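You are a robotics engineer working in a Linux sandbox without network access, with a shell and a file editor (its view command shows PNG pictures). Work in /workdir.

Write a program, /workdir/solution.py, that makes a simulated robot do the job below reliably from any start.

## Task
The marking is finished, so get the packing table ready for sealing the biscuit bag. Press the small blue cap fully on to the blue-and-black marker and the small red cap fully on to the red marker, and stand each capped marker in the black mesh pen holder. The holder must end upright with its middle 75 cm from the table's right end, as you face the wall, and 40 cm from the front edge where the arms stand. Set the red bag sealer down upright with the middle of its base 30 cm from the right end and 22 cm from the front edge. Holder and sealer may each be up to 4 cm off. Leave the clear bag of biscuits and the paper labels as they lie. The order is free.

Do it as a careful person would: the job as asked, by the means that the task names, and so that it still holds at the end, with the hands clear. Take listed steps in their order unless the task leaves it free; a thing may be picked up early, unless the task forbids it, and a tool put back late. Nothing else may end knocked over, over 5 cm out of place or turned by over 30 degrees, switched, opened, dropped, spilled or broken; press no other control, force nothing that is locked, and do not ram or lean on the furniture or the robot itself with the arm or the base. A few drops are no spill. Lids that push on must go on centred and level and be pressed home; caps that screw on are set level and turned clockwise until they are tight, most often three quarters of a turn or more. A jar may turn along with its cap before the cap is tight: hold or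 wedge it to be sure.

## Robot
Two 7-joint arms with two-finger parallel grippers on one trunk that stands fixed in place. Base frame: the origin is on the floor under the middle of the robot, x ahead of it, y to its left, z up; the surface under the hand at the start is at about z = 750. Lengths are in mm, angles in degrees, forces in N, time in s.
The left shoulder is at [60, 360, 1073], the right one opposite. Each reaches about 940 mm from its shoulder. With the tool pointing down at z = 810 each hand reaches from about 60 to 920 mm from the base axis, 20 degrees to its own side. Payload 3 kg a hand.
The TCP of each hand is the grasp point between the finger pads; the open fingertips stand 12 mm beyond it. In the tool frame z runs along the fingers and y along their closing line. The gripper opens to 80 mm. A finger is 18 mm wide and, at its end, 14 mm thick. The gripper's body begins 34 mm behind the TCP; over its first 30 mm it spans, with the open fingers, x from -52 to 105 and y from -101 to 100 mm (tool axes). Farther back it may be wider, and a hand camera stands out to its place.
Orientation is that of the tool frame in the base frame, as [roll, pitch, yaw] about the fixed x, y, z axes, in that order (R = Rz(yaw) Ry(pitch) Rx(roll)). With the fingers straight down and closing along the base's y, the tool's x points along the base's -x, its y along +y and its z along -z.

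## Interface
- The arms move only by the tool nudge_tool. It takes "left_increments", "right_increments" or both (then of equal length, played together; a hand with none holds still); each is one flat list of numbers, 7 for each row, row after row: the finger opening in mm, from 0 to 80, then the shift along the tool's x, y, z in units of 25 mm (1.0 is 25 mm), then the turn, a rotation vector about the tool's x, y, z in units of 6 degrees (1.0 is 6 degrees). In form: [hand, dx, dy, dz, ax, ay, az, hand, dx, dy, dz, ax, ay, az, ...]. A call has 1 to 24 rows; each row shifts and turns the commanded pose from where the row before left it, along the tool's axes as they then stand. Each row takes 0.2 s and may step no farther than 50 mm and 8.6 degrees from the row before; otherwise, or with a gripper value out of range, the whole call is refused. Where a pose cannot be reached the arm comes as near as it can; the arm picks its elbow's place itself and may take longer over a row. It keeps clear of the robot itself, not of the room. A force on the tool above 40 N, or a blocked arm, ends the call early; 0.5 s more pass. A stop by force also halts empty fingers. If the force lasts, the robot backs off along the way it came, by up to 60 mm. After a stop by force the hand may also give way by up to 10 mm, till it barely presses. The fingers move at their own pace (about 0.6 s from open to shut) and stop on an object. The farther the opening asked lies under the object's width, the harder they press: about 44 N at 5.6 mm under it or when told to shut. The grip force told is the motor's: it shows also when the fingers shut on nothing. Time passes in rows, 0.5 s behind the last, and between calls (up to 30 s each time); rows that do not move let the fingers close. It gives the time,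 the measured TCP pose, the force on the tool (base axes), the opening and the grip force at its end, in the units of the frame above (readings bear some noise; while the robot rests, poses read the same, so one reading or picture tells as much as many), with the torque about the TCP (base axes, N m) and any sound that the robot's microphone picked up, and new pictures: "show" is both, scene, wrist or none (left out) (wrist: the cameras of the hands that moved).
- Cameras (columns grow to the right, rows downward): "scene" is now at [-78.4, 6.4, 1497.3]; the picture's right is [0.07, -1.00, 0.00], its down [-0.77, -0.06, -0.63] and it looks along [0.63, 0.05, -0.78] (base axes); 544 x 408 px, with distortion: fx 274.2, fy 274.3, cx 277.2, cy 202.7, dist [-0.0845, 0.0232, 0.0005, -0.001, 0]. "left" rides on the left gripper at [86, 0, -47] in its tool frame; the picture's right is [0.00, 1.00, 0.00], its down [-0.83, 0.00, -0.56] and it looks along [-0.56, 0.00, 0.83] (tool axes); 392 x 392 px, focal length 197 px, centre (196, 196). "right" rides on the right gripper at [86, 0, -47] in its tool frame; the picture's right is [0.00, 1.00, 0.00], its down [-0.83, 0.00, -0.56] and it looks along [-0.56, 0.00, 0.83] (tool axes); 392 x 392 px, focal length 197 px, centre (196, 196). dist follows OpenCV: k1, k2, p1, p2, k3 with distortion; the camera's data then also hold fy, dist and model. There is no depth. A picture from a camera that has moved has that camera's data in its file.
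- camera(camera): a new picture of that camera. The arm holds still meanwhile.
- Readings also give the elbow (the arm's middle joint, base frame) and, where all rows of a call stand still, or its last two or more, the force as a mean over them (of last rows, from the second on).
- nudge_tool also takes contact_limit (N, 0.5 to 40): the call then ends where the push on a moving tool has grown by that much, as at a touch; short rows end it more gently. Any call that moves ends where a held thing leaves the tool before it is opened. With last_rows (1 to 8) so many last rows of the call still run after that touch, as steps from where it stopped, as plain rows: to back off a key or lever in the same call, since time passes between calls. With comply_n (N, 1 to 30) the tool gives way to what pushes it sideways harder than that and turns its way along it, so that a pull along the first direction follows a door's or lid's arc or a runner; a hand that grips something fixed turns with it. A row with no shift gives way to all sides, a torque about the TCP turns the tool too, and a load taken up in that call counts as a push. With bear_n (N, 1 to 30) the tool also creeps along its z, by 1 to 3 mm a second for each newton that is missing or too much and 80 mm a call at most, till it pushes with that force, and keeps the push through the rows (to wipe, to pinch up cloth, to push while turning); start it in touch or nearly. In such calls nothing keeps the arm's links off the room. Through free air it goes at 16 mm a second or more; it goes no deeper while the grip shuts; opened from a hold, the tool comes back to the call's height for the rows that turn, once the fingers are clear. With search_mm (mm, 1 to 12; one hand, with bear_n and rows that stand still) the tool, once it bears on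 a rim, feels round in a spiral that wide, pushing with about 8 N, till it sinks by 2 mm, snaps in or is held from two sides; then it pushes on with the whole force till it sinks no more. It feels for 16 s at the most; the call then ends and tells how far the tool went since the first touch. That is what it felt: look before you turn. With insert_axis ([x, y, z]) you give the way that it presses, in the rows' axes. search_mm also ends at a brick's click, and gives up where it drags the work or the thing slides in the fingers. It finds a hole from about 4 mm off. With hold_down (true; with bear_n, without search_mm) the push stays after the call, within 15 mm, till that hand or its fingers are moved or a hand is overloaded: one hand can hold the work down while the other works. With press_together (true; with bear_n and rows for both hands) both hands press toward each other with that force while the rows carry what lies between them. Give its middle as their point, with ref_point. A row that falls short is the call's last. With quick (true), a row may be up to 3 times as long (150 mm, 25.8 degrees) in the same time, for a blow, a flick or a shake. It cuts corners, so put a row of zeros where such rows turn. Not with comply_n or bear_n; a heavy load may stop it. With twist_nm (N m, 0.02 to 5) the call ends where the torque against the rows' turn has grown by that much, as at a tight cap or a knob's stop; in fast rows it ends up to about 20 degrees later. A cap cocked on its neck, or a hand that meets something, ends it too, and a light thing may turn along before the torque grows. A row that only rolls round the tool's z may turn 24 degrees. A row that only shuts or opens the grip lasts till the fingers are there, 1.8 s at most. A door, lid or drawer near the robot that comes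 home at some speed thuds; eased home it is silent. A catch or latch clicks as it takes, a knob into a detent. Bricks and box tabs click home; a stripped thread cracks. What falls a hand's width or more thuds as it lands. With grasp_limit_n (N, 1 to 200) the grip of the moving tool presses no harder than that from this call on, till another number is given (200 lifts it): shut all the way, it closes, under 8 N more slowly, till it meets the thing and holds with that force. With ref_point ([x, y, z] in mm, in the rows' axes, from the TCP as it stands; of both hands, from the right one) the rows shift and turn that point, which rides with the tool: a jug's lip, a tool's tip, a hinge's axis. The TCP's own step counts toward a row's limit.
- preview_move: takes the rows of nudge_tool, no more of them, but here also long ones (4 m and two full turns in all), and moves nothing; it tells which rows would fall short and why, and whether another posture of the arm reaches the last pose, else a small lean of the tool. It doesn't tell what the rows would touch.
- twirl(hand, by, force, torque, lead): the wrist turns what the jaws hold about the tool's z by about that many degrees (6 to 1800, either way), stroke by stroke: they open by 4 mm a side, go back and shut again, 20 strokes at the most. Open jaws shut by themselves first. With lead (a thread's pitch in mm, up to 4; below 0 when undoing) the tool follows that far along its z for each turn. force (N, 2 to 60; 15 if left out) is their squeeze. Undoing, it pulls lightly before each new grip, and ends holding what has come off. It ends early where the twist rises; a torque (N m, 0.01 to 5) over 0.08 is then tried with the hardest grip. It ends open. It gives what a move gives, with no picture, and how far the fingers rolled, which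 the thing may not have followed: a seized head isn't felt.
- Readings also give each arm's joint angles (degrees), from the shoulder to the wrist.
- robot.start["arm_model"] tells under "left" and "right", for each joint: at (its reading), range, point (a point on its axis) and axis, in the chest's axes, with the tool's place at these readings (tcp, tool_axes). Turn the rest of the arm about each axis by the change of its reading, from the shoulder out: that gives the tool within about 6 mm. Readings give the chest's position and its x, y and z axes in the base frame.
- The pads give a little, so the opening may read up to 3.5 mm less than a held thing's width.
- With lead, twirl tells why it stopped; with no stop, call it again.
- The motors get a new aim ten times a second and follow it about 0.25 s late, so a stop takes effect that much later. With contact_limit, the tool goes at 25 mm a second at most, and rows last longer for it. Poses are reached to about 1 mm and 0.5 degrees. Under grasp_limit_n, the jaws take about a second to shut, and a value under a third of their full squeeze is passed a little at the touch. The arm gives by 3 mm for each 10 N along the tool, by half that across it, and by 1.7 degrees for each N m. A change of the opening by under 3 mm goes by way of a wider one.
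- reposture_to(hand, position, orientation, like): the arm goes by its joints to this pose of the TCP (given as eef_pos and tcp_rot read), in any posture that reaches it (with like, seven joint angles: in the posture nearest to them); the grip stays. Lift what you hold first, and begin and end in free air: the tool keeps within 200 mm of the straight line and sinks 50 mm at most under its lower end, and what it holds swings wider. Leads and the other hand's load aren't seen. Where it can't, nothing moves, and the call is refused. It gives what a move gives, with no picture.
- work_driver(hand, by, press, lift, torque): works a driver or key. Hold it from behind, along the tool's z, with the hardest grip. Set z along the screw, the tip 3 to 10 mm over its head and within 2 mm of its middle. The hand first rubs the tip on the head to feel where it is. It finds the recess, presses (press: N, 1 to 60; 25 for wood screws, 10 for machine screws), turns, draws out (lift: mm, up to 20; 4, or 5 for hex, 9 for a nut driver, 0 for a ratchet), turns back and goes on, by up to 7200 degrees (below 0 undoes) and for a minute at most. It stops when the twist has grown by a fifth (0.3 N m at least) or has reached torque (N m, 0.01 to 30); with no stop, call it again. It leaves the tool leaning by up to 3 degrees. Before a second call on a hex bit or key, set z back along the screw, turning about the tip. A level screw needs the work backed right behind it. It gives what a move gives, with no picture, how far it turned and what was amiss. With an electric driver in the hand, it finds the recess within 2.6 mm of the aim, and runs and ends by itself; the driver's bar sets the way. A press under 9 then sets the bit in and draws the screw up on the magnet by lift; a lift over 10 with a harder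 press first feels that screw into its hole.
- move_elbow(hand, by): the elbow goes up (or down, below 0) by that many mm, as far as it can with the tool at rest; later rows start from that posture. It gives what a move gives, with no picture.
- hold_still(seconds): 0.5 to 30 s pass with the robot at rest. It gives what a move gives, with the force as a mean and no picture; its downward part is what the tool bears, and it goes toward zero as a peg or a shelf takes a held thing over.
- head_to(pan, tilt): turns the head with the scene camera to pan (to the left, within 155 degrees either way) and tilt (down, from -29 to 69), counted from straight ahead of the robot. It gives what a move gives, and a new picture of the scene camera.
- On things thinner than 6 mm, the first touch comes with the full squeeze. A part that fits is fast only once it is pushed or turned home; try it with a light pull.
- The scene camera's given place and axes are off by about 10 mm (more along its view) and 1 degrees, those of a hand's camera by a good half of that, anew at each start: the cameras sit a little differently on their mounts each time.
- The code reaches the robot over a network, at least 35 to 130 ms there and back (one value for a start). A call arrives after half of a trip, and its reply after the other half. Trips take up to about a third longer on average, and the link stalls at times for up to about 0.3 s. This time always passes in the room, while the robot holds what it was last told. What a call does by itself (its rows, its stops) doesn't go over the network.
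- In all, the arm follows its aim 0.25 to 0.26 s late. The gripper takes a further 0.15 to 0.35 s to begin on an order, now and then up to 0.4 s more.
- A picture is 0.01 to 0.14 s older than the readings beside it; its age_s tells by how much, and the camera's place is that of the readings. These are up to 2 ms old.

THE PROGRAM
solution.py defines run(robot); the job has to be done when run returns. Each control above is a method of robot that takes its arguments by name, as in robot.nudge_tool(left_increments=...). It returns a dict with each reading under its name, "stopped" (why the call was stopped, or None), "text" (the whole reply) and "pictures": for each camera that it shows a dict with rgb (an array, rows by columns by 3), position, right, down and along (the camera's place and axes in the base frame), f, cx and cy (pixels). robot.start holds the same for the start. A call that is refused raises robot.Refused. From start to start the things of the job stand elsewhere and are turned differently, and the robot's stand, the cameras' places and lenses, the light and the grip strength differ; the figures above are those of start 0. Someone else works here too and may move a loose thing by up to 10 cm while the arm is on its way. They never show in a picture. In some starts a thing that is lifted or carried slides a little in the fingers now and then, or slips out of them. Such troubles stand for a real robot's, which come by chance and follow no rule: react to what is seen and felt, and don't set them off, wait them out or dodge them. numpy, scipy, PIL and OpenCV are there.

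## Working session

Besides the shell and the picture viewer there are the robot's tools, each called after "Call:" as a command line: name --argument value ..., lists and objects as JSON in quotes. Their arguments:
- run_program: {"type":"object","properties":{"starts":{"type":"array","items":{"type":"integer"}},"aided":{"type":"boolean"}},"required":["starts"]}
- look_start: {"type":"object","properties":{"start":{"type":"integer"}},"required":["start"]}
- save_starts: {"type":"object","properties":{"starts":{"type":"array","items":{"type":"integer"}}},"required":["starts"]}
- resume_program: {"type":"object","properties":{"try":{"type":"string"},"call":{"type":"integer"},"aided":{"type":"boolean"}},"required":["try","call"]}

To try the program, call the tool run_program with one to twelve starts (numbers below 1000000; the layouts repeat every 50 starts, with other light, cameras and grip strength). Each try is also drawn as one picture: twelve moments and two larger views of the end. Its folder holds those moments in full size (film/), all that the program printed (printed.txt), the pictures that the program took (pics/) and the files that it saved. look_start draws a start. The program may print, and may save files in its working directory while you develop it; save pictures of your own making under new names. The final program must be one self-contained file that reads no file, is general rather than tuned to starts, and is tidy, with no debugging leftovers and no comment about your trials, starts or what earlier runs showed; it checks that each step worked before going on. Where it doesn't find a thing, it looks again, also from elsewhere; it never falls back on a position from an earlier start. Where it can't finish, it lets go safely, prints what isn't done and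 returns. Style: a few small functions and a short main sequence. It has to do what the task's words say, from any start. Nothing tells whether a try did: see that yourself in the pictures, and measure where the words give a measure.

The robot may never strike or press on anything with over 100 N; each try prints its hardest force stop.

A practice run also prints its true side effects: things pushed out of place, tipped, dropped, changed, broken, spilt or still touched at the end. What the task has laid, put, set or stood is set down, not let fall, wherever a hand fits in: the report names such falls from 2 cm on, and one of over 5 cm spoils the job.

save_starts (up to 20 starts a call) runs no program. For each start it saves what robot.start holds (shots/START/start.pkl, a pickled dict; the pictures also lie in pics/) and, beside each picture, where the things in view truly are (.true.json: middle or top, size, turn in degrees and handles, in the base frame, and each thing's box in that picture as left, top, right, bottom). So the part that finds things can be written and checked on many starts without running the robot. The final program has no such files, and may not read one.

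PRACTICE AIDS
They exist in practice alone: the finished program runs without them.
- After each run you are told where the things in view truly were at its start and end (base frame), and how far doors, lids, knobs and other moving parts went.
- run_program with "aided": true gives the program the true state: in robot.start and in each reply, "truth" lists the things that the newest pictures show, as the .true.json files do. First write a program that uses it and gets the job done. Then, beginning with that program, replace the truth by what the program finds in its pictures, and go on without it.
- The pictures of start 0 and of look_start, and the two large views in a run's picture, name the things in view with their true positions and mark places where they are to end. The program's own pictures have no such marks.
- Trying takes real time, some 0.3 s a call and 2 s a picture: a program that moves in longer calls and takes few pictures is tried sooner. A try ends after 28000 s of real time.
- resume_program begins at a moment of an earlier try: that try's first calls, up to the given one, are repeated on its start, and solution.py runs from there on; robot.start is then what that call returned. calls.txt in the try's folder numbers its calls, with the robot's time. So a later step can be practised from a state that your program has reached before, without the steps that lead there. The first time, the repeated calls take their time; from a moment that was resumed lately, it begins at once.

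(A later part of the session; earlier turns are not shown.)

View /workdir/tmp/scene.png

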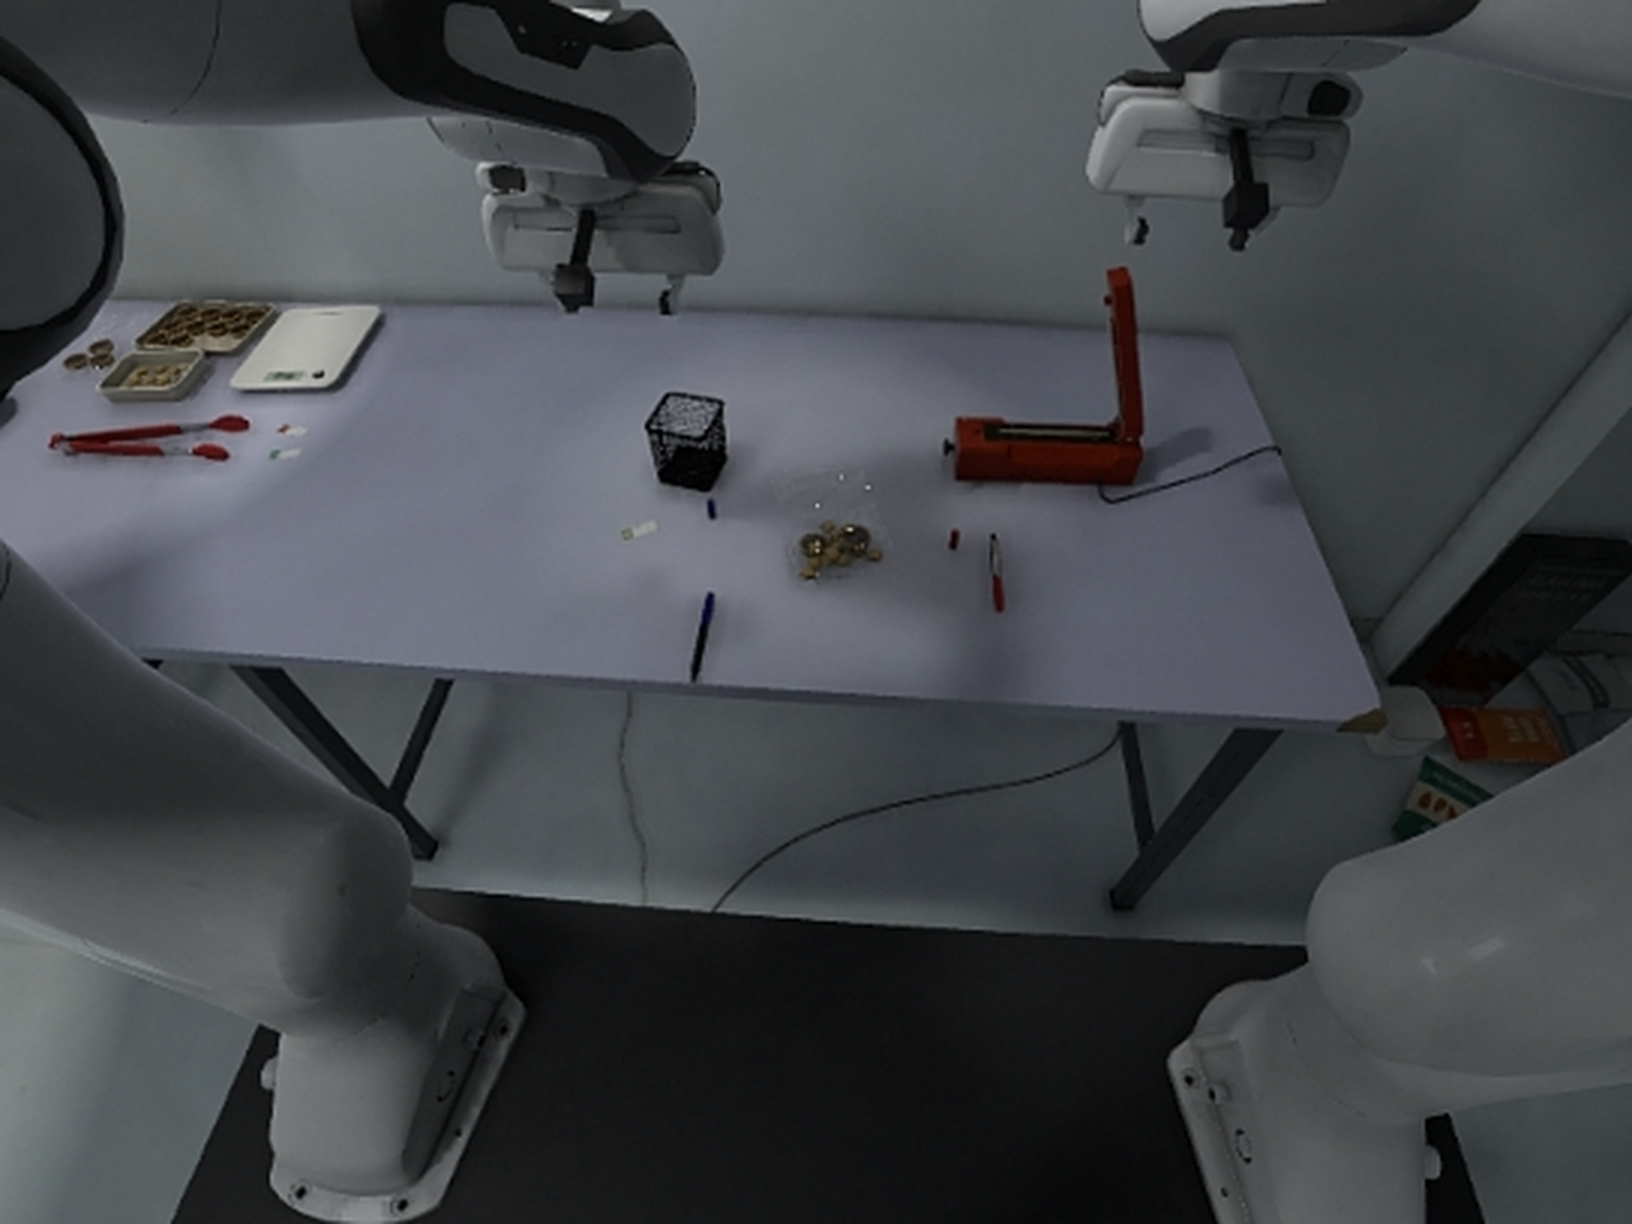

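View /workdir/tmp/right.png

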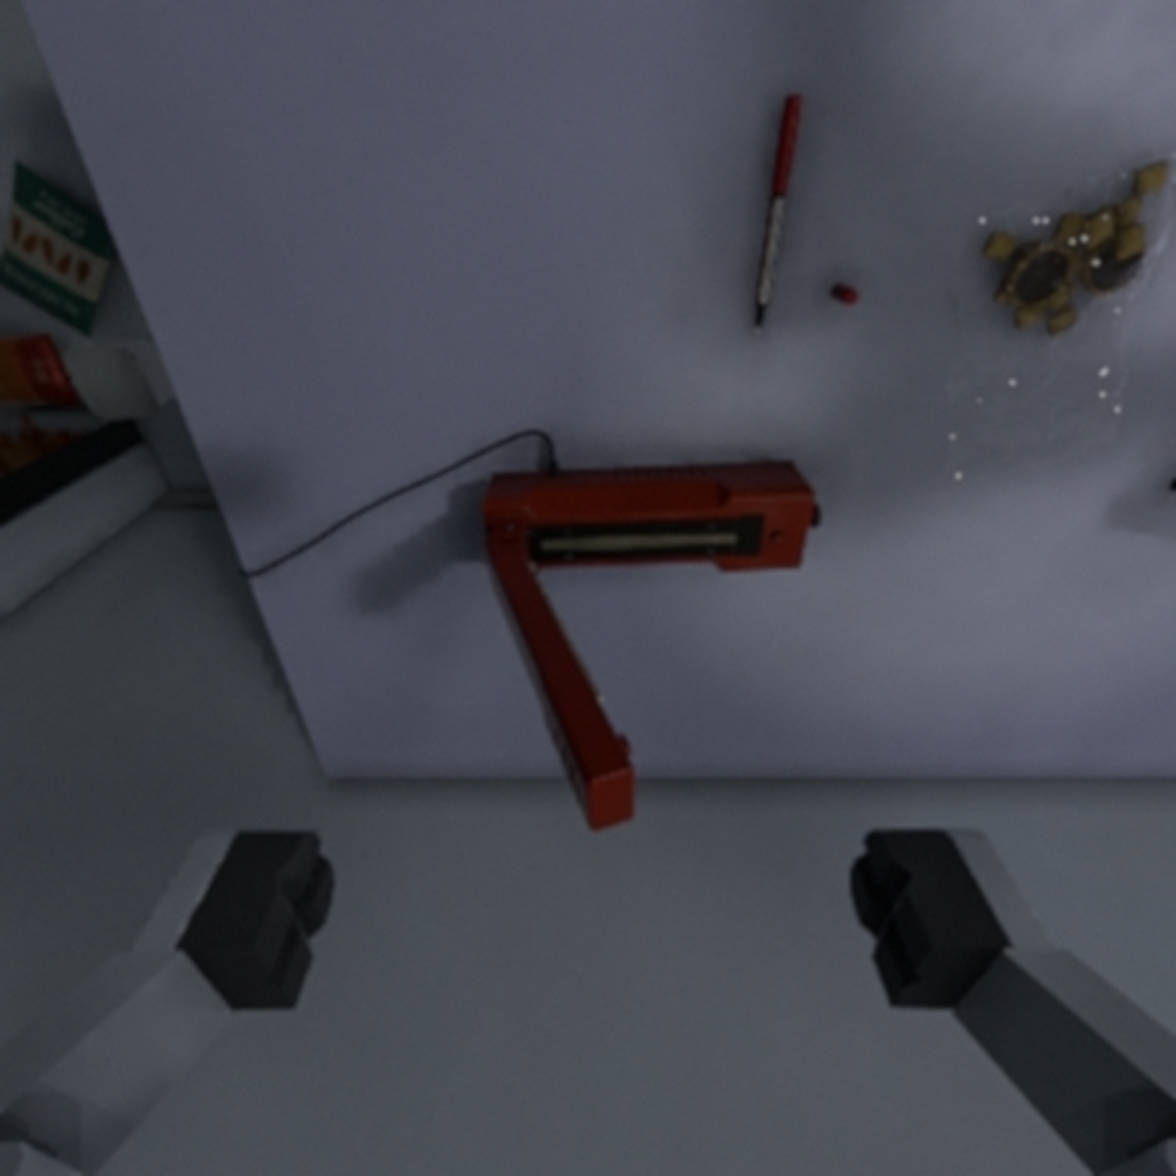

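View /workdir/tmp/left.png

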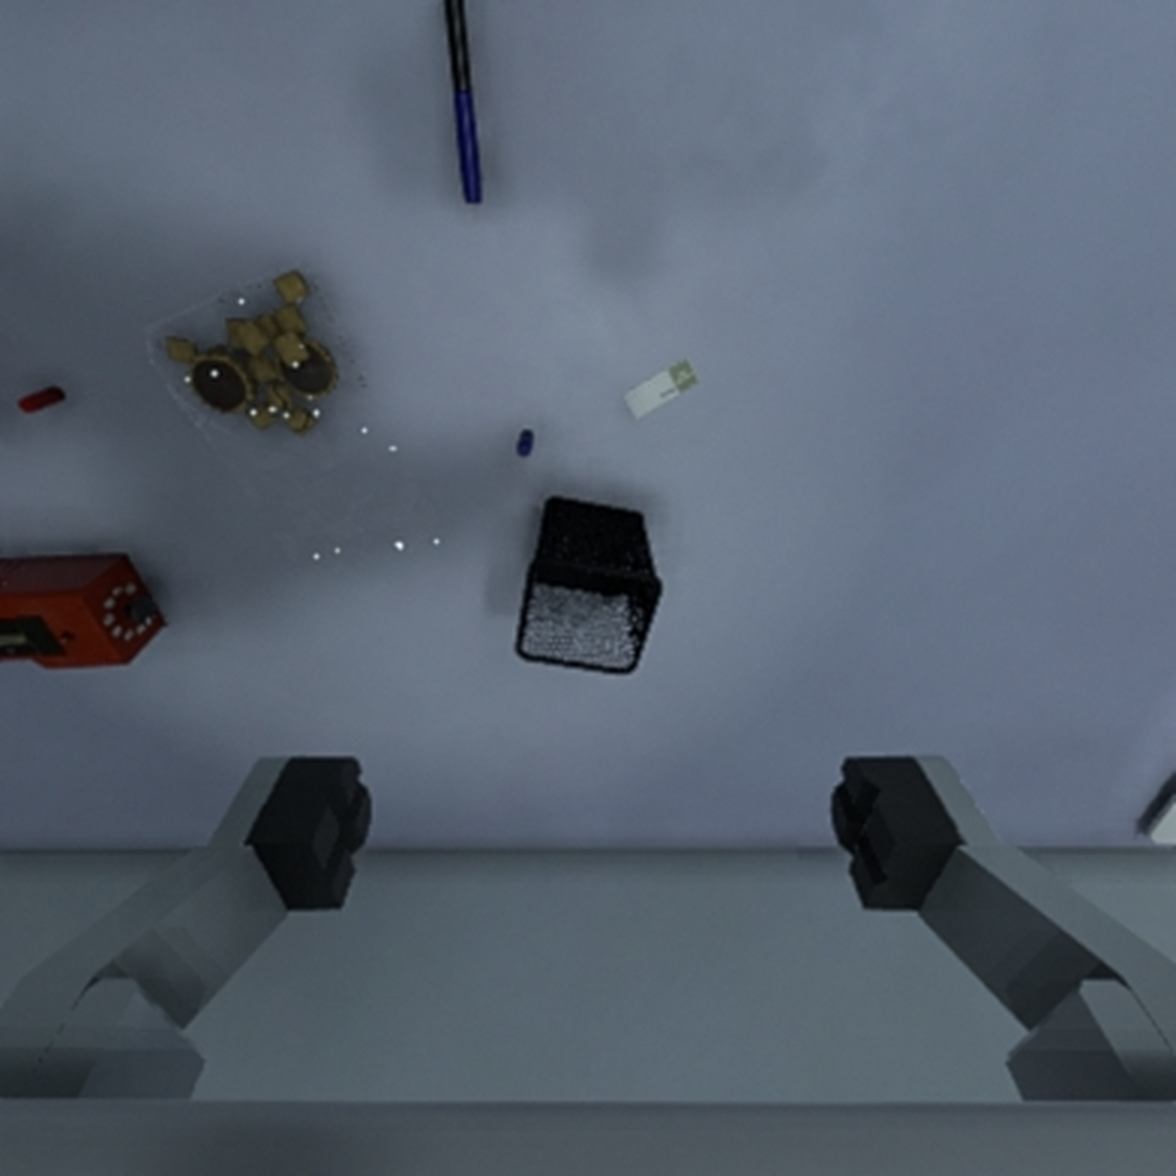

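```bash
cd /workdir; python3 -c "
from PIL import Image
for k in range(2):
  W=Image.new('RGB',(544*4,260*5))
  for i in range(20):
    s=k*20+i
    im=Image.open(f'shots/{s}/pics/000_scene.png').crop((0,40,544,300)); W.paste(im,(544*(i%4),260*(i//4)))
  W.save(f'tmp/m{k}.png')
"; cat shots/9/pics/000_right.true.json | python3 -m json.tool --compact | head -c 3000; grep -h -o '{"name": "sealer timer dial[^}]*}' shots/*/pics/*.true.json | head -3;  grep -h -o '{"name": "biscuit bag[^}]*}' shots/*/pics/*.true.json | head -3; grep -h -o '{"name": "sealer arm[^}]*}' shots/*/pics/*scene.true.json | head -40
```

```text
{"time_s":0.0,"things":[{"name":"mesh pen holder","centre":[670.0,146.0,796.0],"size":[80.0,80.0,92.0],"yaw":164.0,"tilt":0,"foot_top_z":[750.0,842.0],"box":[319,179,390,232]},{"name":"packing table","top":[690.0,50.0,750.0],"size":[1240.0,640.0],"yaw":-90.0},{"name":"blue marker pen","centre":[405.0,130.0,755.0],"size":[11.0,10.0,130.0],"yaw":-90.0,"tilt":90,"foot_top_z":[749.0,761.0],"box":[370,65,392,114]},{"name":"red marker pen","centre":[535.0,-200.0,755.0],"size":[11.0,10.0,130.0],"yaw":-90.0,"tilt":90,"foot_top_z":[749.0,761.0],"box":[206,112,213,168]},{"name":"bag sealer","centre":[657.0,-326.0,789.0],"size":[237.0,71.0,78.0],"yaw":160.0,"tilt":0,"foot_top_z":[750.0,828.0],"box":[132,143,186,240]},{"name":"blue marker cap","centre":[600.0,150.0,763.0],"size":[10.0,10.0,27.0],"yaw":-90.0,"tilt":0,"foot_top_z":[750.0,777.0],"box":[350,168,361,177]},{"name":"sticky label","centre":[570.0,237.0,752.0],"size":[45.0,17.0,3.0],"yaw":-59.0,"tilt":0,"foot_top_z":[750.0,754.0],"box":[385,157,392,165]},{"name":"backing paper","centre":[570.0,237.0,750.0],"size":[47.0,19.0,0.0],"yaw":-59.0,"tilt":0,"foot_top_z":[750.0,750.0]},{"name":"sealer arm","centre":[723.0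,-351.0,919.0],"handles":[[699.0,-342.0,1000.0]],"moves":"turns","axis":[-0.35,-0.94,0.0],"pivot":[749.0,-360.0,819.0],"now":0.1,"shut_open":[0.0,70.0],"box":[110,228,151,308]},{"name":"pillow biscuit","centre":[540.0,16.0,767.0],"size":[16.0,13.0,10.0],"yaw":23.0,"tilt":0,"foot_top_z":[762.0,772.0],"box":[304,144,312,153]},{"name":"sealer timer dial","centre":[537.0,-281.0,780.0],"handles":[[535.0,-281.0,780.0]],"moves":"turns","axis":[0.94,-0.35,0.0],"pivot":[546.0,-285.0,780.0],"now":77.1,"shut_open":[0.0,270.0],"box":[167,144,177,153]},{"name":"chocolate tart","centre":[554.0,18.0,756.0],"size":[37.0,36.0,12.0],"yaw":-72.0,"tilt":0,"foot_top_z":[750.0,762.0],"box":[296,144,314,160]},{"name":"pillow biscuit","centre":[527.0,15.0,755.0],"size":[16.0,13.0,10.0],"yaw":16.0,"tilt":0,"foot_top_z":[750.0,760.0],"box":[303,136,311,145]},{"name":"pillow biscuit","centre":[534.0,-6.0,765.0],"size":[16.0,13.0,10.0],"yaw":32.0,"tilt":0,"foot_top_z":[760.0,770.0],"box":[294,140,303,150]},{"name":"pillow biscuit","centre":[509.0,21.0,755.0],"size":[16.0,13.0,10.0],"yaw":-69.0,"tilt":0,"foot_top_z":[750.0,760.0],"box":[308,128,316,137]},{"name":"pillow biscuit","centre":[587.0,4.0,755.0],"size":[16.0,13.0,10.0],"yaw":-52.0,"tilt":0,"foot_top_z":[750.0,760.0],"box":[290,162,298,169]}]}
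{"name": "sealer timer dial", "centre": [593.0, -362.0, 780.0], "handles": [[591.0, -362.0, 780.0]], "moves": "turns", "axis": [1.0, 0.02, 0.0], "pivot": [602.0, -362.0, 780.0], "now": 77.1, "shut_open": [0.0, 270.0]}
{"name": "sealer timer dial", "centre": [593.0, -362.0, 780.0], "handles": [[591.0, -362.0, 780.0]], "moves": "turns", "axis": [1.0, 0.02, 0.0], "pivot": [602.0, -362.0, 780.0], "now": 77.1, "shut_open": [0.0, 270.0], "box": [100, 114, 113, 125]}
{"name": "sealer timer dial", "centre": [593.0, -362.0, 780.0], "handles": [[591.0, -362.0, 780.0]], "moves": "turns", "axis": [1.0, 0.02, 0.0], "pivot": [602.0, -362.0, 780.0], "now": 77.1, "shut_open": [0.0, 270.0], "box": [379, 192, 385, 197]}
{"name": "biscuit bag", "centre": [607.0, 1.0, 755.0], "corners": [[716.0, -29.0, 751.0], [678.0, 87.0, 751.0], [494.0, 31.0, 752.0], [535.0, -87.0, 752.0]], "top_z": 773.0, "box": [6, 39, 114, 159]}
{"name": "biscuit bag", "centre": [607.0, 1.0, 755.0], "corners": [[716.0, -29.0, 751.0], [678.0, 87.0, 751.0], [494.0, 31.0, 752.0], [535.0, -87.0, 752.0]], "top_z": 773.0, "box": [240, 40, 326, 177]}
{"name": "biscuit bag", "centre": [607.0, 1.0, 755.0], "corners": [[716.0, -29.0, 751.0], [678.0, 87.0, 751.0], [494.0, 31.0, 752.0], [535.0, -87.0, 752.0]], "top_z": 773.0, "box": [276, 226, 318, 267]}
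{"name": "sealer arm", "centre": [780.0, -292.0, 919.0], "handles": [[779.0, -266.0, 1000.0]], "moves": "turns", "axis": [-1.0, -0.04, 0.0], "pivot": [781.0, -320.0, 819.0], "now": 0.1, "shut_open": [0.0, 70.0], "box": [368, 89, 382, 145]}
{"name": "sealer arm", "centre": [729.0, -282.0, 919.0], "handles": [[732.0, -307.0, 1000.0]], "moves": "turns", "axis": [0.99, 0.15, 0.0], "pivot": [724.0, -254.0, 819.0], "now": 0.1, "shut_open": [0.0, 70.0], "box": [349, 120, 391, 172]}
{"name": "sealer arm", "centre": [661.0, -197.0, 920.0], "handles": [[671.0, -221.0, 1000.0]], "moves": "turns", "axis": [0.93, 0.37, 0.0], "pivot": [651.0, -171.0, 819.0], "now": 0.1, "shut_open": [0.0, 70.0], "box": [338, 154, 380, 216]}
{"name": "sealer arm", "centre": [705.0, -209.0, 919.0], "handles": [[731.0, -205.0, 1000.0]], "moves": "turns", "axis": [-0.14, 0.99, 0.0], "pivot": [678.0, -213.0, 819.0], "now": 0.1, "shut_open": [0.0, 70.0], "box": [346, 177, 359, 226]}
{"name": "sealer arm", "centre": [791.0, -359.0, 919.0], "handles": [[765.0, -359.0, 1000.0]], "moves": "turns", "axis": [0.02, -1.0, 0.0], "pivot": [819.0, -358.0, 819.0], "now": 0.1, "shut_open": [0.0, 70.0], "box": [367, 107, 398, 150]}
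{"name": "sealer arm", "centre": [816.0, -182.0, 920.0], "handles": [[824.0, -207.0, 1000.0]], "moves": "turns", "axis": [0.95, 0.32, 0.0], "pivot": [807.0, -156.0, 819.0], "now": 0.0, "shut_open": [0.0, 70.0], "box": [301, 85, 323, 119]}
{"name": "sealer arm", "centre": [692.0, -261.0, 919.0], "handles": [[711.0, -279.0, 1000.0]], "moves": "turns", "axis": [0.69, 0.73, 0.0], "pivot": [672.0, -242.0, 819.0], "now": 0.1, "shut_open": [0.0, 70.0], "box": [345, 168, 378, 225]}
{"name": "sealer arm", "centre": [735.0, -252.0, 919.0], "handles": [[732.0, -226.0, 1000.0]], "moves": "turns", "axis": [-1.0, -0.1, 0.0], "pivot": [737.0, -280.0, 819.0], "now": 0.1, "shut_open": [0.0, 70.0], "box": [378, 109, 389, 163]}
{"name": "sealer arm", "centre": [738.0, -175.0, 919.0], "handles": [[764.0, -172.0, 1000.0]], "moves": "turns", "axis": [-0.11, 0.99, 0.0], "pivot": [711.0, -178.0, 819.0], "now": 0.1, "shut_open": [0.0, 70.0], "box": [329, 95, 346, 143]}
{"name": "sealer arm", "centre": [769.0, -171.0, 919.0], "handles": [[757.0, -194.0, 1000.0]], "moves": "turns", "axis": [0.9, -0.44, 0.0], "pivot": [781.0, -146.0, 819.0], "now": 0.1, "shut_open": [0.0, 70.0], "box": [326, 112, 360, 154]}
{"name": "sealer arm", "centre": [690.0, -313.0, 919.0], "handles": [[668.0, -326.0, 1000.0]], "moves": "turns", "axis": [0.52, -0.86, 0.0], "pivot": [714.0, -298.0, 819.0], "now": 0.1, "shut_open": [0.0, 70.0], "box": [389, 75, 445, 126]}
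{"name": "sealer arm", "centre": [731.0, -222.0, 919.0], "handles": [[724.0, -247.0, 1000.0]], "moves": "turns", "axis": [0.96, -0.29, 0.0], "pivot": [739.0, -195.0, 819.0], "now": 0.1, "shut_open": [0.0, 70.0], "box": [350, 128, 391, 174]}
{"name": "sealer arm", "centre": [753.0, -272.0, 919.0], "handles": [[770.0, -253.0, 1000.0]], "moves": "turns", "axis": [-0.75, 0.66, 0.0], "pivot": [734.0, -293.0, 819.0], "now": 0.1, "shut_open": [0.0, 70.0], "box": [376, 171, 391, 220]}
{"name": "sealer arm", "centre": [691.0, -220.0, 920.0], "handles": [[705.0, -241.0, 1000.0]], "moves": "turns", "axis": [0.83, 0.56, 0.0], "pivot": [675.0, -197.0, 819.0], "now": 0.1, "shut_open": [0.0, 70.0], "box": [323, 134, 355, 192]}
{"name": "sealer arm", "centre": [661.0, -351.0, 919.0], "handles": [[684.0, -364.0, 1000.0]], "moves": "turns", "axis": [0.48, 0.88, 0.0], "pivot": [637.0, -338.0, 819.0], "now": 0.1, "shut_open": [0.0, 70.0], "box": [367, 85, 407, 149]}
{"name": "sealer arm", "centre": [726.0, -175.0, 920.0], "handles": [[745.0, -194.0, 1000.0]], "moves": "turns", "axis": [0.71, 0.7, 0.0], "pivot": [707.0, -156.0, 819.0], "now": 0.1, "shut_open": [0.0, 70.0], "box": [320, 160, 340, 212]}
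{"name": "sealer arm", "centre": [712.0, -274.0, 919.0], "handles": [[709.0, -300.0, 1000.0]], "moves": "turns", "axis": [0.99, -0.13, 0.0], "pivot": [715.0, -247.0, 819.0], "now": 0.1, "shut_open": [0.0, 70.0], "box": [346, 107, 378, 145]}
{"name": "sealer arm", "centre": [702.0, -201.0, 920.0], "handles": [[711.0, -225.0, 1000.0]], "moves": "turns", "axis": [0.94, 0.35, 0.0], "pivot": [693.0, -175.0, 819.0], "now": 0.0, "shut_open": [0.0, 70.0], "box": [331, 111, 367, 156]}
{"name": "sealer arm", "centre": [672.0, -253.0, 920.0], "handles": [[671.0, -279.0, 1000.0]], "moves": "turns", "axis": [1.0, -0.03, 0.0], "pivot": [673.0, -225.0, 819.0], "now": -0.0, "shut_open": [0.0, 70.0], "box": [353, 113, 401, 175]}
{"name": "sealer arm", "centre": [776.0, -282.0, 919.0], "handles": [[772.0, -257.0, 1000.0]], "moves": "turns", "axis": [-0.99, -0.16, 0.0], "pivot": [781.0, -310.0, 819.0], "now": 0.2, "shut_open": [0.0, 70.0], "box": [358, 176, 370, 204]}
{"name": "sealer arm", "centre": [635.0, -117.0, 920.0], "handles": [[648.0, -139.0, 1000.0]], "moves": "turns", "axis": [0.87, 0.5, 0.0], "pivot": [621.0, -93.0, 819.0], "now": 0.1, "shut_open": [0.0, 70.0], "box": [331, 159, 373, 224]}
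{"name": "sealer arm", "centre": [750.0, -335.0, 919.0], "handles": [[748.0, -361.0, 1000.0]], "moves": "turns", "axis": [0.99, -0.11, 0.0], "pivot": [753.0, -308.0, 819.0], "now": 0.1, "shut_open": [0.0, 70.0], "box": [347, 190, 367, 211]}
{"name": "sealer arm", "centre": [756.0, -147.0, 919.0], "handles": [[748.0, -172.0, 1000.0]], "moves": "turns", "axis": [0.95, -0.3, 0.0], "pivot": [765.0, -121.0, 819.0], "now": 0.1, "shut_open": [0.0, 70.0], "box": [322, 86, 363, 143]}
{"name": "sealer arm", "centre": [755.0, -182.0, 919.0], "handles": [[742.0, -205.0, 1000.0]], "moves": "turns", "axis": [0.86, -0.5, 0.0], "pivot": [769.0, -158.0, 819.0], "now": 0.1, "shut_open": [0.0, 70.0], "box": [317, 155, 347, 196]}
{"name": "sealer arm", "centre": [684.0, -158.0, 919.0], "handles": [[679.0, -183.0, 1000.0]], "moves": "turns", "axis": [0.99, -0.17, 0.0], "pivot": [688.0, -130.0, 819.0], "now": 0.1, "shut_open": [0.0, 70.0], "box": [343, 97, 388, 153]}
{"name": "sealer arm", "centre": [779.0, -368.0, 919.0], "handles": [[773.0, -394.0, 1000.0]], "moves": "turns", "axis": [0.98, -0.21, 0.0], "pivot": [785.0, -341.0, 819.0], "now": 0.1, "shut_open": [0.0, 70.0], "box": [370, 104, 415, 159]}
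{"name": "sealer arm", "centre": [700.0, -321.0, 919.0], "handles": [[674.0, -318.0, 1000.0]], "moves": "turns", "axis": [-0.1, -1.0, 0.0], "pivot": [727.0, -324.0, 819.0], "now": 0.1, "shut_open": [0.0, 70.0], "box": [370, 129, 402, 177]}
{"name": "sealer arm", "centre": [760.0, -230.0, 919.0], "handles": [[739.0, -245.0, 1000.0]], "moves": "turns", "axis": [0.56, -0.83, 0.0], "pivot": [783.0, -215.0, 819.0], "now": 0.1, "shut_open": [0.0, 70.0], "box": [349, 185, 373, 210]}
{"name": "sealer arm", "centre": [653.0, -270.0, 919.0], "handles": [[660.0, -294.0, 1000.0]], "moves": "turns", "axis": [0.96, 0.29, 0.0], "pivot": [645.0, -243.0, 819.0], "now": 0.1, "shut_open": [0.0, 70.0], "box": [344, 128, 387, 187]}
{"name": "sealer arm", "centre": [771.0, -195.0, 919.0], "handles": [[776.0, -221.0, 1000.0]], "moves": "turns", "axis": [0.98, 0.2, 0.0], "pivot": [765.0, -168.0, 819.0], "now": 0.1, "shut_open": [0.0, 70.0], "box": [320, 176, 349, 220]}
{"name": "sealer arm", "centre": [822.0, -138.0, 919.0], "handles": [[836.0, -160.0, 1000.0]], "moves": "turns", "axis": [0.84, 0.54, 0.0], "pivot": [807.0, -115.0, 819.0], "now": 0.1, "shut_open": [0.0, 70.0], "box": [325, 116, 351, 156]}
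{"name": "sealer arm", "centre": [698.0, -277.0, 919.0], "handles": [[713.0, -299.0, 1000.0]], "moves": "turns", "axis": [0.83, 0.55, 0.0], "pivot": [683.0, -254.0, 819.0], "now": 0.1, "shut_open": [0.0, 70.0], "box": [333, 121, 359, 158]}
{"name": "sealer arm", "centre": [774.0, -275.0, 919.0], "handles": [[767.0, -300.0, 1000.0]], "moves": "turns", "axis": [0.96, -0.28, 0.0], "pivot": [782.0, -249.0, 819.0], "now": 0.1, "shut_open": [0.0, 70.0], "box": [328, 100, 364, 150]}
{"name": "sealer arm", "centre": [735.0, -193.0, 919.0], "handles": [[740.0, -219.0, 1000.0]], "moves": "turns", "axis": [0.98, 0.19, 0.0], "pivot": [730.0, -166.0, 819.0], "now": 0.1, "shut_open": [0.0, 70.0], "box": [304, 116, 335, 167]}
{"name": "sealer arm", "centre": [728.0, -222.0, 919.0], "handles": [[753.0, -229.0, 1000.0]], "moves": "turns", "axis": [0.27, 0.96, 0.0], "pivot": [702.0, -215.0, 819.0], "now": 0.1, "shut_open": [0.0, 70.0], "box": [365, 110, 393, 162]}
{"name": "sealer arm", "centre": [668.0, -227.0, 919.0], "handles": [[691.0, -240.0, 1000.0]], "moves": "turns", "axis": [0.5, 0.86, 0.0], "pivot": [644.0, -213.0, 819.0], "now": 0.1, "shut_open": [0.0, 70.0], "box": [339, 93, 371, 158]}
{"name": "sealer arm", "centre": [733.0, -219.0, 920.0], "handles": [[744.0, -243.0, 1000.0]], "moves": "turns", "axis": [0.91, 0.42, 0.0], "pivot": [721.0, -194.0, 819.0], "now": 0.1, "shut_open": [0.0, 70.0], "box": [343, 116, 385, 180]}
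{"name": "sealer arm", "centre": [793.0, -260.0, 920.0], "handles": [[806.0, -282.0, 1000.0]], "moves": "turns", "axis": [0.85, 0.53, 0.0], "pivot": [778.0, -237.0, 819.0], "now": 0.1, "shut_open": [0.0, 70.0], "box": [348, 88, 384, 137]}
{"name": "sealer arm", "centre": [723.0, -351.0, 919.0], "handles": [[699.0, -342.0, 1000.0]], "moves": "turns", "axis": [-0.35, -0.94, 0.0], "pivot": [749.0, -360.0, 819.0], "now": 0.1, "shut_open": [0.0, 70.0], "box": [365, 132, 388, 168]}
```

View /workdir/tmp/m0.png

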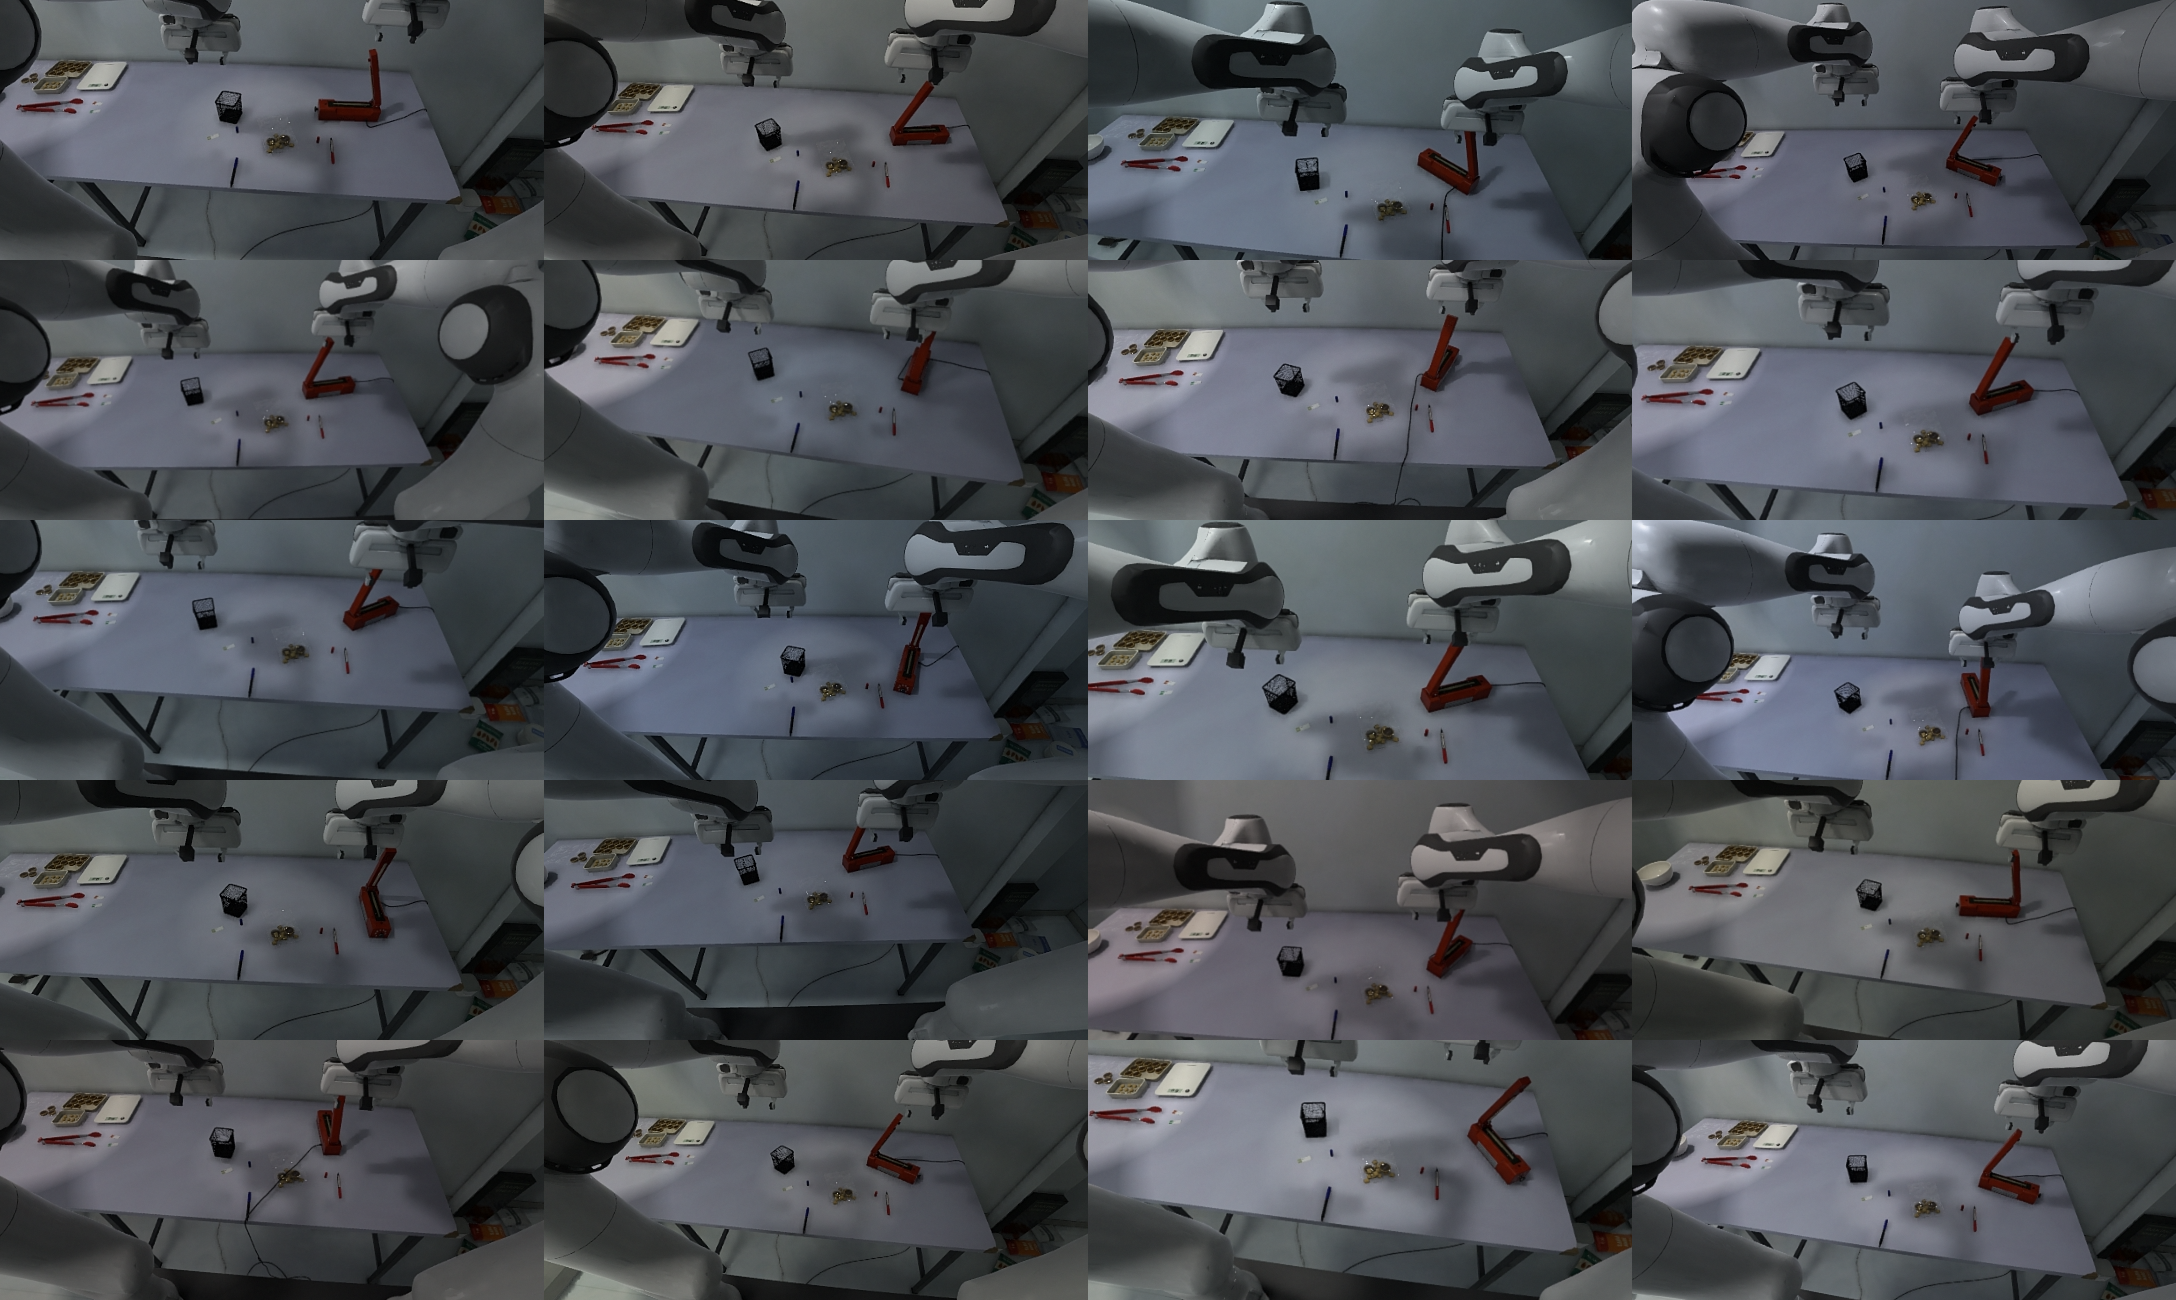

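Call:
look_start --start 9

```text
clock: 0.0
left_eef_pos: [577.2, 171.4, 1084.5]
left_tcp_rot: [-180.0, 0.0, 180.0]
left_force: [0.5, -0.3, -0.1]
left_ft_torque: [-0.01, -0.01, 0.0]
left_gripper_width: 80.2
left_grip_force: 0.1
left_joint angles: [15.4, -0.1, 4.6, 116.7, 0.0, 63.5, 20.0]
left_elbow: [134.5, 332.2, 1389.0]
right_eef_pos: [475.9, -233.9, 1133.6]
right_tcp_rot: [-180.0, 0.0, -180.0]
right_force: [0.2, 0.1, 0.6]
right_ft_torque: [0.01, 0.03, -0.01]
right_gripper_width: 80.0
right_grip_force: 0.1
right_joint angles: [7.4, -22.3, 8.4, 132.4, 3.4, 69.8, 14.0]
right_elbow: [13.8, -354.1, 1398.4]
chest position: [-0.1, -0.3, 1073.1]
chest axes: [[1.0, -0.0002, 0.0], [0.0002, 1.0, 0.0], [0.0, 0.0, 1.0]]
head pan, tilt: [1.9, 49.0]
pictures: runs/003_start9/pics/000_scene.png, runs/003_start9/pics/000_right.png, runs/003_start9/pics/000_left.png
```

View /workdir/runs/003_start9/pics/000_scene.png

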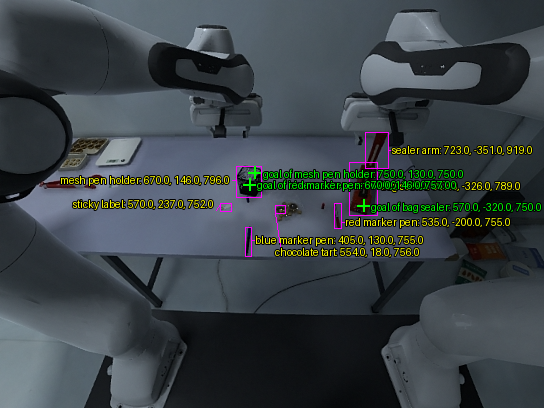

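```bash
cd /workdir; python3 -c "
import pickle
for s in range(40):
    d=pickle.load(open(f'shots/{s}/start.pkl','rb'))
    p=d['pictures']
    print(s,d['left_eef_pos'],d['right_eef_pos'],d['head pan, tilt'],p['scene']['position'],p['scene']['f'],p['left']['f'],p['right']['f'],p['left'].get('dist'),d['chest position'])
"
```

```text
0 [594.8, 244.0, 1080.5] [641.9, -264.9, 1145.6] [4.3, 50.8] [ -78.4    6.4 1497.3] 274.2 197.1 197.1 None [-0.0, 0.1, 1072.9]
1 [582.1, 240.9, 1089.0] [537.8, -205.9, 1157.1] [4.7, 48.4] [ -75.9    7.3 1500.9] 252.9 197.1 197.1 None [-0.1, 0.1, 1072.8]
2 [497.8, 209.8, 1130.1] [590.4, -223.6, 1069.9] [4.5, 40.1] [ -67.8    7.6 1514.4] 297.8 197.1 197.1 None [0.2, 0.0, 1073.1]
3 [630.7, 232.6, 1153.7] [514.7, -151.7, 1157.1] [2.2, 41.0] [ -68.3    3.6 1512.9] 240.5 197.1 197.1 None [-0.0, 0.2, 1073.0]
4 [574.8, 292.1, 1071.7] [649.7, -234.6, 1067.1] [-0.3, 48.9] [-7.4000e+01 -6.0000e-01  1.4977e+03] 240.3 197.1 197.1 None [0.1, -0.1, 1073.0]
5 [557.9, 347.2, 1057.0] [581.6, -113.8, 1065.0] [8.8, 52.5] [ -81.2   12.8 1494.9] 265.4 197.1 197.1 None [0.1, 0.1, 1073.1]
6 [558.1, 244.0, 1133.5] [632.2, -234.6, 1090.3] [3.7, 54.6] [ -82.9    5.2 1491.9] 255.6 197.1 197.1 None [0.1, -0.0, 1072.9]
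7 [548.1, 196.4, 1139.4] [552.9, -246.5, 1150.7] [3.0, 46.6] [ -73.7    4.8 1503.9] 293.1 197.1 197.1 None [-0.0, 0.1, 1073.0]
8 [614.5, 313.8, 1086.4] [469.3, -209.1, 1149.4] [4.2, 53.9] [ -82.1    6.1 1492.8] 266.4 197.1 197.1 None [0.0, 0.1, 1072.9]
9 [577.2, 171.4, 1084.5] [475.9, -233.9, 1133.6] [1.9, 49.0] [ -76.2    3.  1500.1] 248.5 197.1 197.1 None [-0.1, -0.3, 1073.1]
10 [450.5, 275.0, 1086.5] [545.3, -154.1, 1093.0] [4.2, 43.7] [ -71.     6.9 1508.4] 303.9 197.1 197.1 None [-0.1, -0.0, 1072.9]
11 [614.3, 261.4, 1139.4] [610.0, -150.7, 1054.1] [4.8, 39.2] [ -67.1    8.1 1516. ] 250.3 197.1 197.1 None [0.1, 0.0, 1072.9]
12 [517.0, 198.6, 1128.4] [598.4, -207.8, 1097.0] [2.2, 50.9] [ -78.4    3.2 1497.2] 279.2 197.1 197.1 None [0.1, -0.0, 1073.0]
13 [517.3, 209.6, 1056.2] [511.6, -211.3, 1096.7] [-1.7, 57.9] [ -87.    -2.3 1487.2] 233.9 197.1 197.1 None [-0.0, 0.1, 1073.1]
14 [503.1, 285.7, 1094.7] [536.2, -151.0, 1113.8] [3.2, 41.5] [ -68.8    5.4 1512.1] 266.0 197.1 197.1 None [0.1, 0.1, 1072.9]
15 [490.2, 296.6, 1138.9] [571.5, -212.0, 1106.3] [8.0, 52.1] [ -80.5   11.8 1495.5] 260.2 197.1 197.1 None [-0.0, 0.0, 1073.0]
16 [545.6, 285.4, 1074.6] [548.2, -175.1, 1089.8] [4.7, 55.0] [ -83.5    6.6 1491.2] 254.9 197.1 197.1 None [0.0, 0.0, 1073.0]
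17 [585.3, 293.8, 1134.0] [598.9, -233.9, 1129.6] [6.0, 51.4] [ -79.3    9.  1496.5] 226.0 197.1 197.1 None [-0.0, 0.2, 1073.0]
18 [493.3, 201.8, 1106.0] [608.0, -150.4, 1104.4] [6.9, 58.1] [ -87.8    9.2 1487. ] 287.4 197.1 197.1 None [0.3, -0.1, 1073.0]
19 [532.7, 323.1, 1157.0] [576.7, -223.1, 1129.6] [9.6, 48.1] [ -76.4   14.7 1501.5] 246.5 197.1 197.1 None [-0.1, 0.1, 1073.0]
20 [493.7, 287.6, 1095.5] [534.4, -206.8, 1148.7] [0.9, 45.2] [-7.2200e+01  1.4000e+00  1.5061e+03] 248.8 197.1 197.1 None [-0.0, -0.1, 1072.9]
21 [601.3, 294.8, 1084.0] [526.4, -298.0, 1160.9] [3.8, 56.4] [ -85.2    5.3 1489.2] 247.8 197.1 197.1 None [-0.1, 0.1, 1073.1]
22 [506.5, 265.1, 1152.3] [470.4, -216.2, 1085.3] [2.3, 41.6] [ -68.9    3.8 1511.9] 275.3 197.1 197.1 None [-0.1, 0.2, 1073.0]
23 [474.2, 253.0, 1095.2] [493.4, -201.0, 1098.3] [4.0, 54.8] [ -83.2    5.7 1491.5] 238.5 197.1 197.1 None [-0.0, 0.1, 1073.1]
24 [521.4, 230.3, 1158.9] [543.1, -204.7, 1077.6] [6.0, 54.1] [ -82.6    8.5 1492.5] 232.6 197.1 197.1 None [0.2, -0.1, 1073.0]
25 [524.9, 254.1, 1081.0] [620.0, -200.8, 1142.9] [2.9, 49.2] [ -76.5    4.5 1499.8] 297.4 197.1 197.1 None [0.2, -0.1, 1073.0]
26 [551.5, 243.3, 1148.1] [561.1, -199.5, 1064.4] [2.0, 40.3] [ -67.7    3.3 1514.1] 277.2 197.1 197.1 None [0.1, 0.1, 1072.9]
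27 [535.7, 275.3, 1105.0] [529.1, -147.3, 1141.4] [6.8, 42.9] [ -70.6   11.2 1509.8] 286.9 197.1 197.1 None [-0.1, -0.0, 1073.0]
28 [487.1, 222.6, 1100.3] [540.7, -239.7, 1056.0] [1.7, 39.0] [ -66.7    3.  1516.3] 231.0 197.1 197.1 None [-0.0, -0.1, 1073.0]
29 [549.9, 293.1, 1146.6] [663.7, -181.0, 1105.9] [4.0, 51.4] [ -79.1    5.8 1496.4] 289.1 197.1 197.1 None [-0.1, 0.0, 1072.9]
30 [503.3, 332.6, 1117.0] [614.4, -122.3, 1108.3] [8.5, 52.6] [ -81.1   12.3 1494.8] 275.1 197.1 197.1 None [-0.1, -0.0, 1073.1]
31 [575.4, 251.0, 1119.2] [541.2, -285.2, 1152.2] [2.1, 47.5] [ -74.7    3.3 1502.4] 294.4 197.1 197.1 None [0.1, 0.1, 1073.0]
32 [551.0, 242.5, 1137.5] [524.5, -163.6, 1161.6] [1.8, 47.0] [ -74.2    2.8 1503.2] 310.9 197.1 197.1 None [-0.0, 0.0, 1072.7]
33 [469.4, 216.7, 1087.6] [562.5, -173.6, 1060.3] [6.4, 40.5] [ -68.5   10.8 1513.8] 271.6 197.1 197.1 None [0.1, -0.0, 1073.0]
34 [614.0, 230.6, 1157.7] [590.7, -303.4, 1136.4] [0.7, 48.5] [-7.5700e+01  1.1000e+00  1.5008e+03] 267.9 197.1 197.1 None [-0.0, 0.1, 1072.9]
35 [539.4, 301.9, 1088.4] [593.9, -136.8, 1141.8] [3.0, 36.8] [ -65.     5.2 1520.1] 237.6 197.1 197.1 None [0.0, -0.0, 1073.0]
36 [560.7, 142.3, 1086.8] [448.4, -281.6, 1060.5] [-0.6, 47.3] [-7.4400e+01 -1.0000e+00  1.5027e+03] 246.0 197.1 197.1 None [0.1, 0.1, 1073.0]
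37 [500.2, 279.3, 1062.3] [570.9, -188.5, 1113.5] [8.5, 50.9] [ -79.3   12.6 1497.2] 226.4 197.1 197.1 None [-0.1, 0.1, 1073.1]
38 [552.8, 243.3, 1108.0] [514.1, -240.1, 1059.5] [-0.6, 53.0] [-8.0800e+01 -8.0000e-01  1.4941e+03] 267.7 197.1 197.1 None [-0.1, 0.1, 1072.7]
39 [644.0, 158.7, 1126.5] [627.8, -302.4, 1149.9] [-0.4, 50.3] [-7.770e+01 -6.000e-01  1.498e+03] 257.9 197.1 197.1 None [0.1, -0.0, 1073.1]
```

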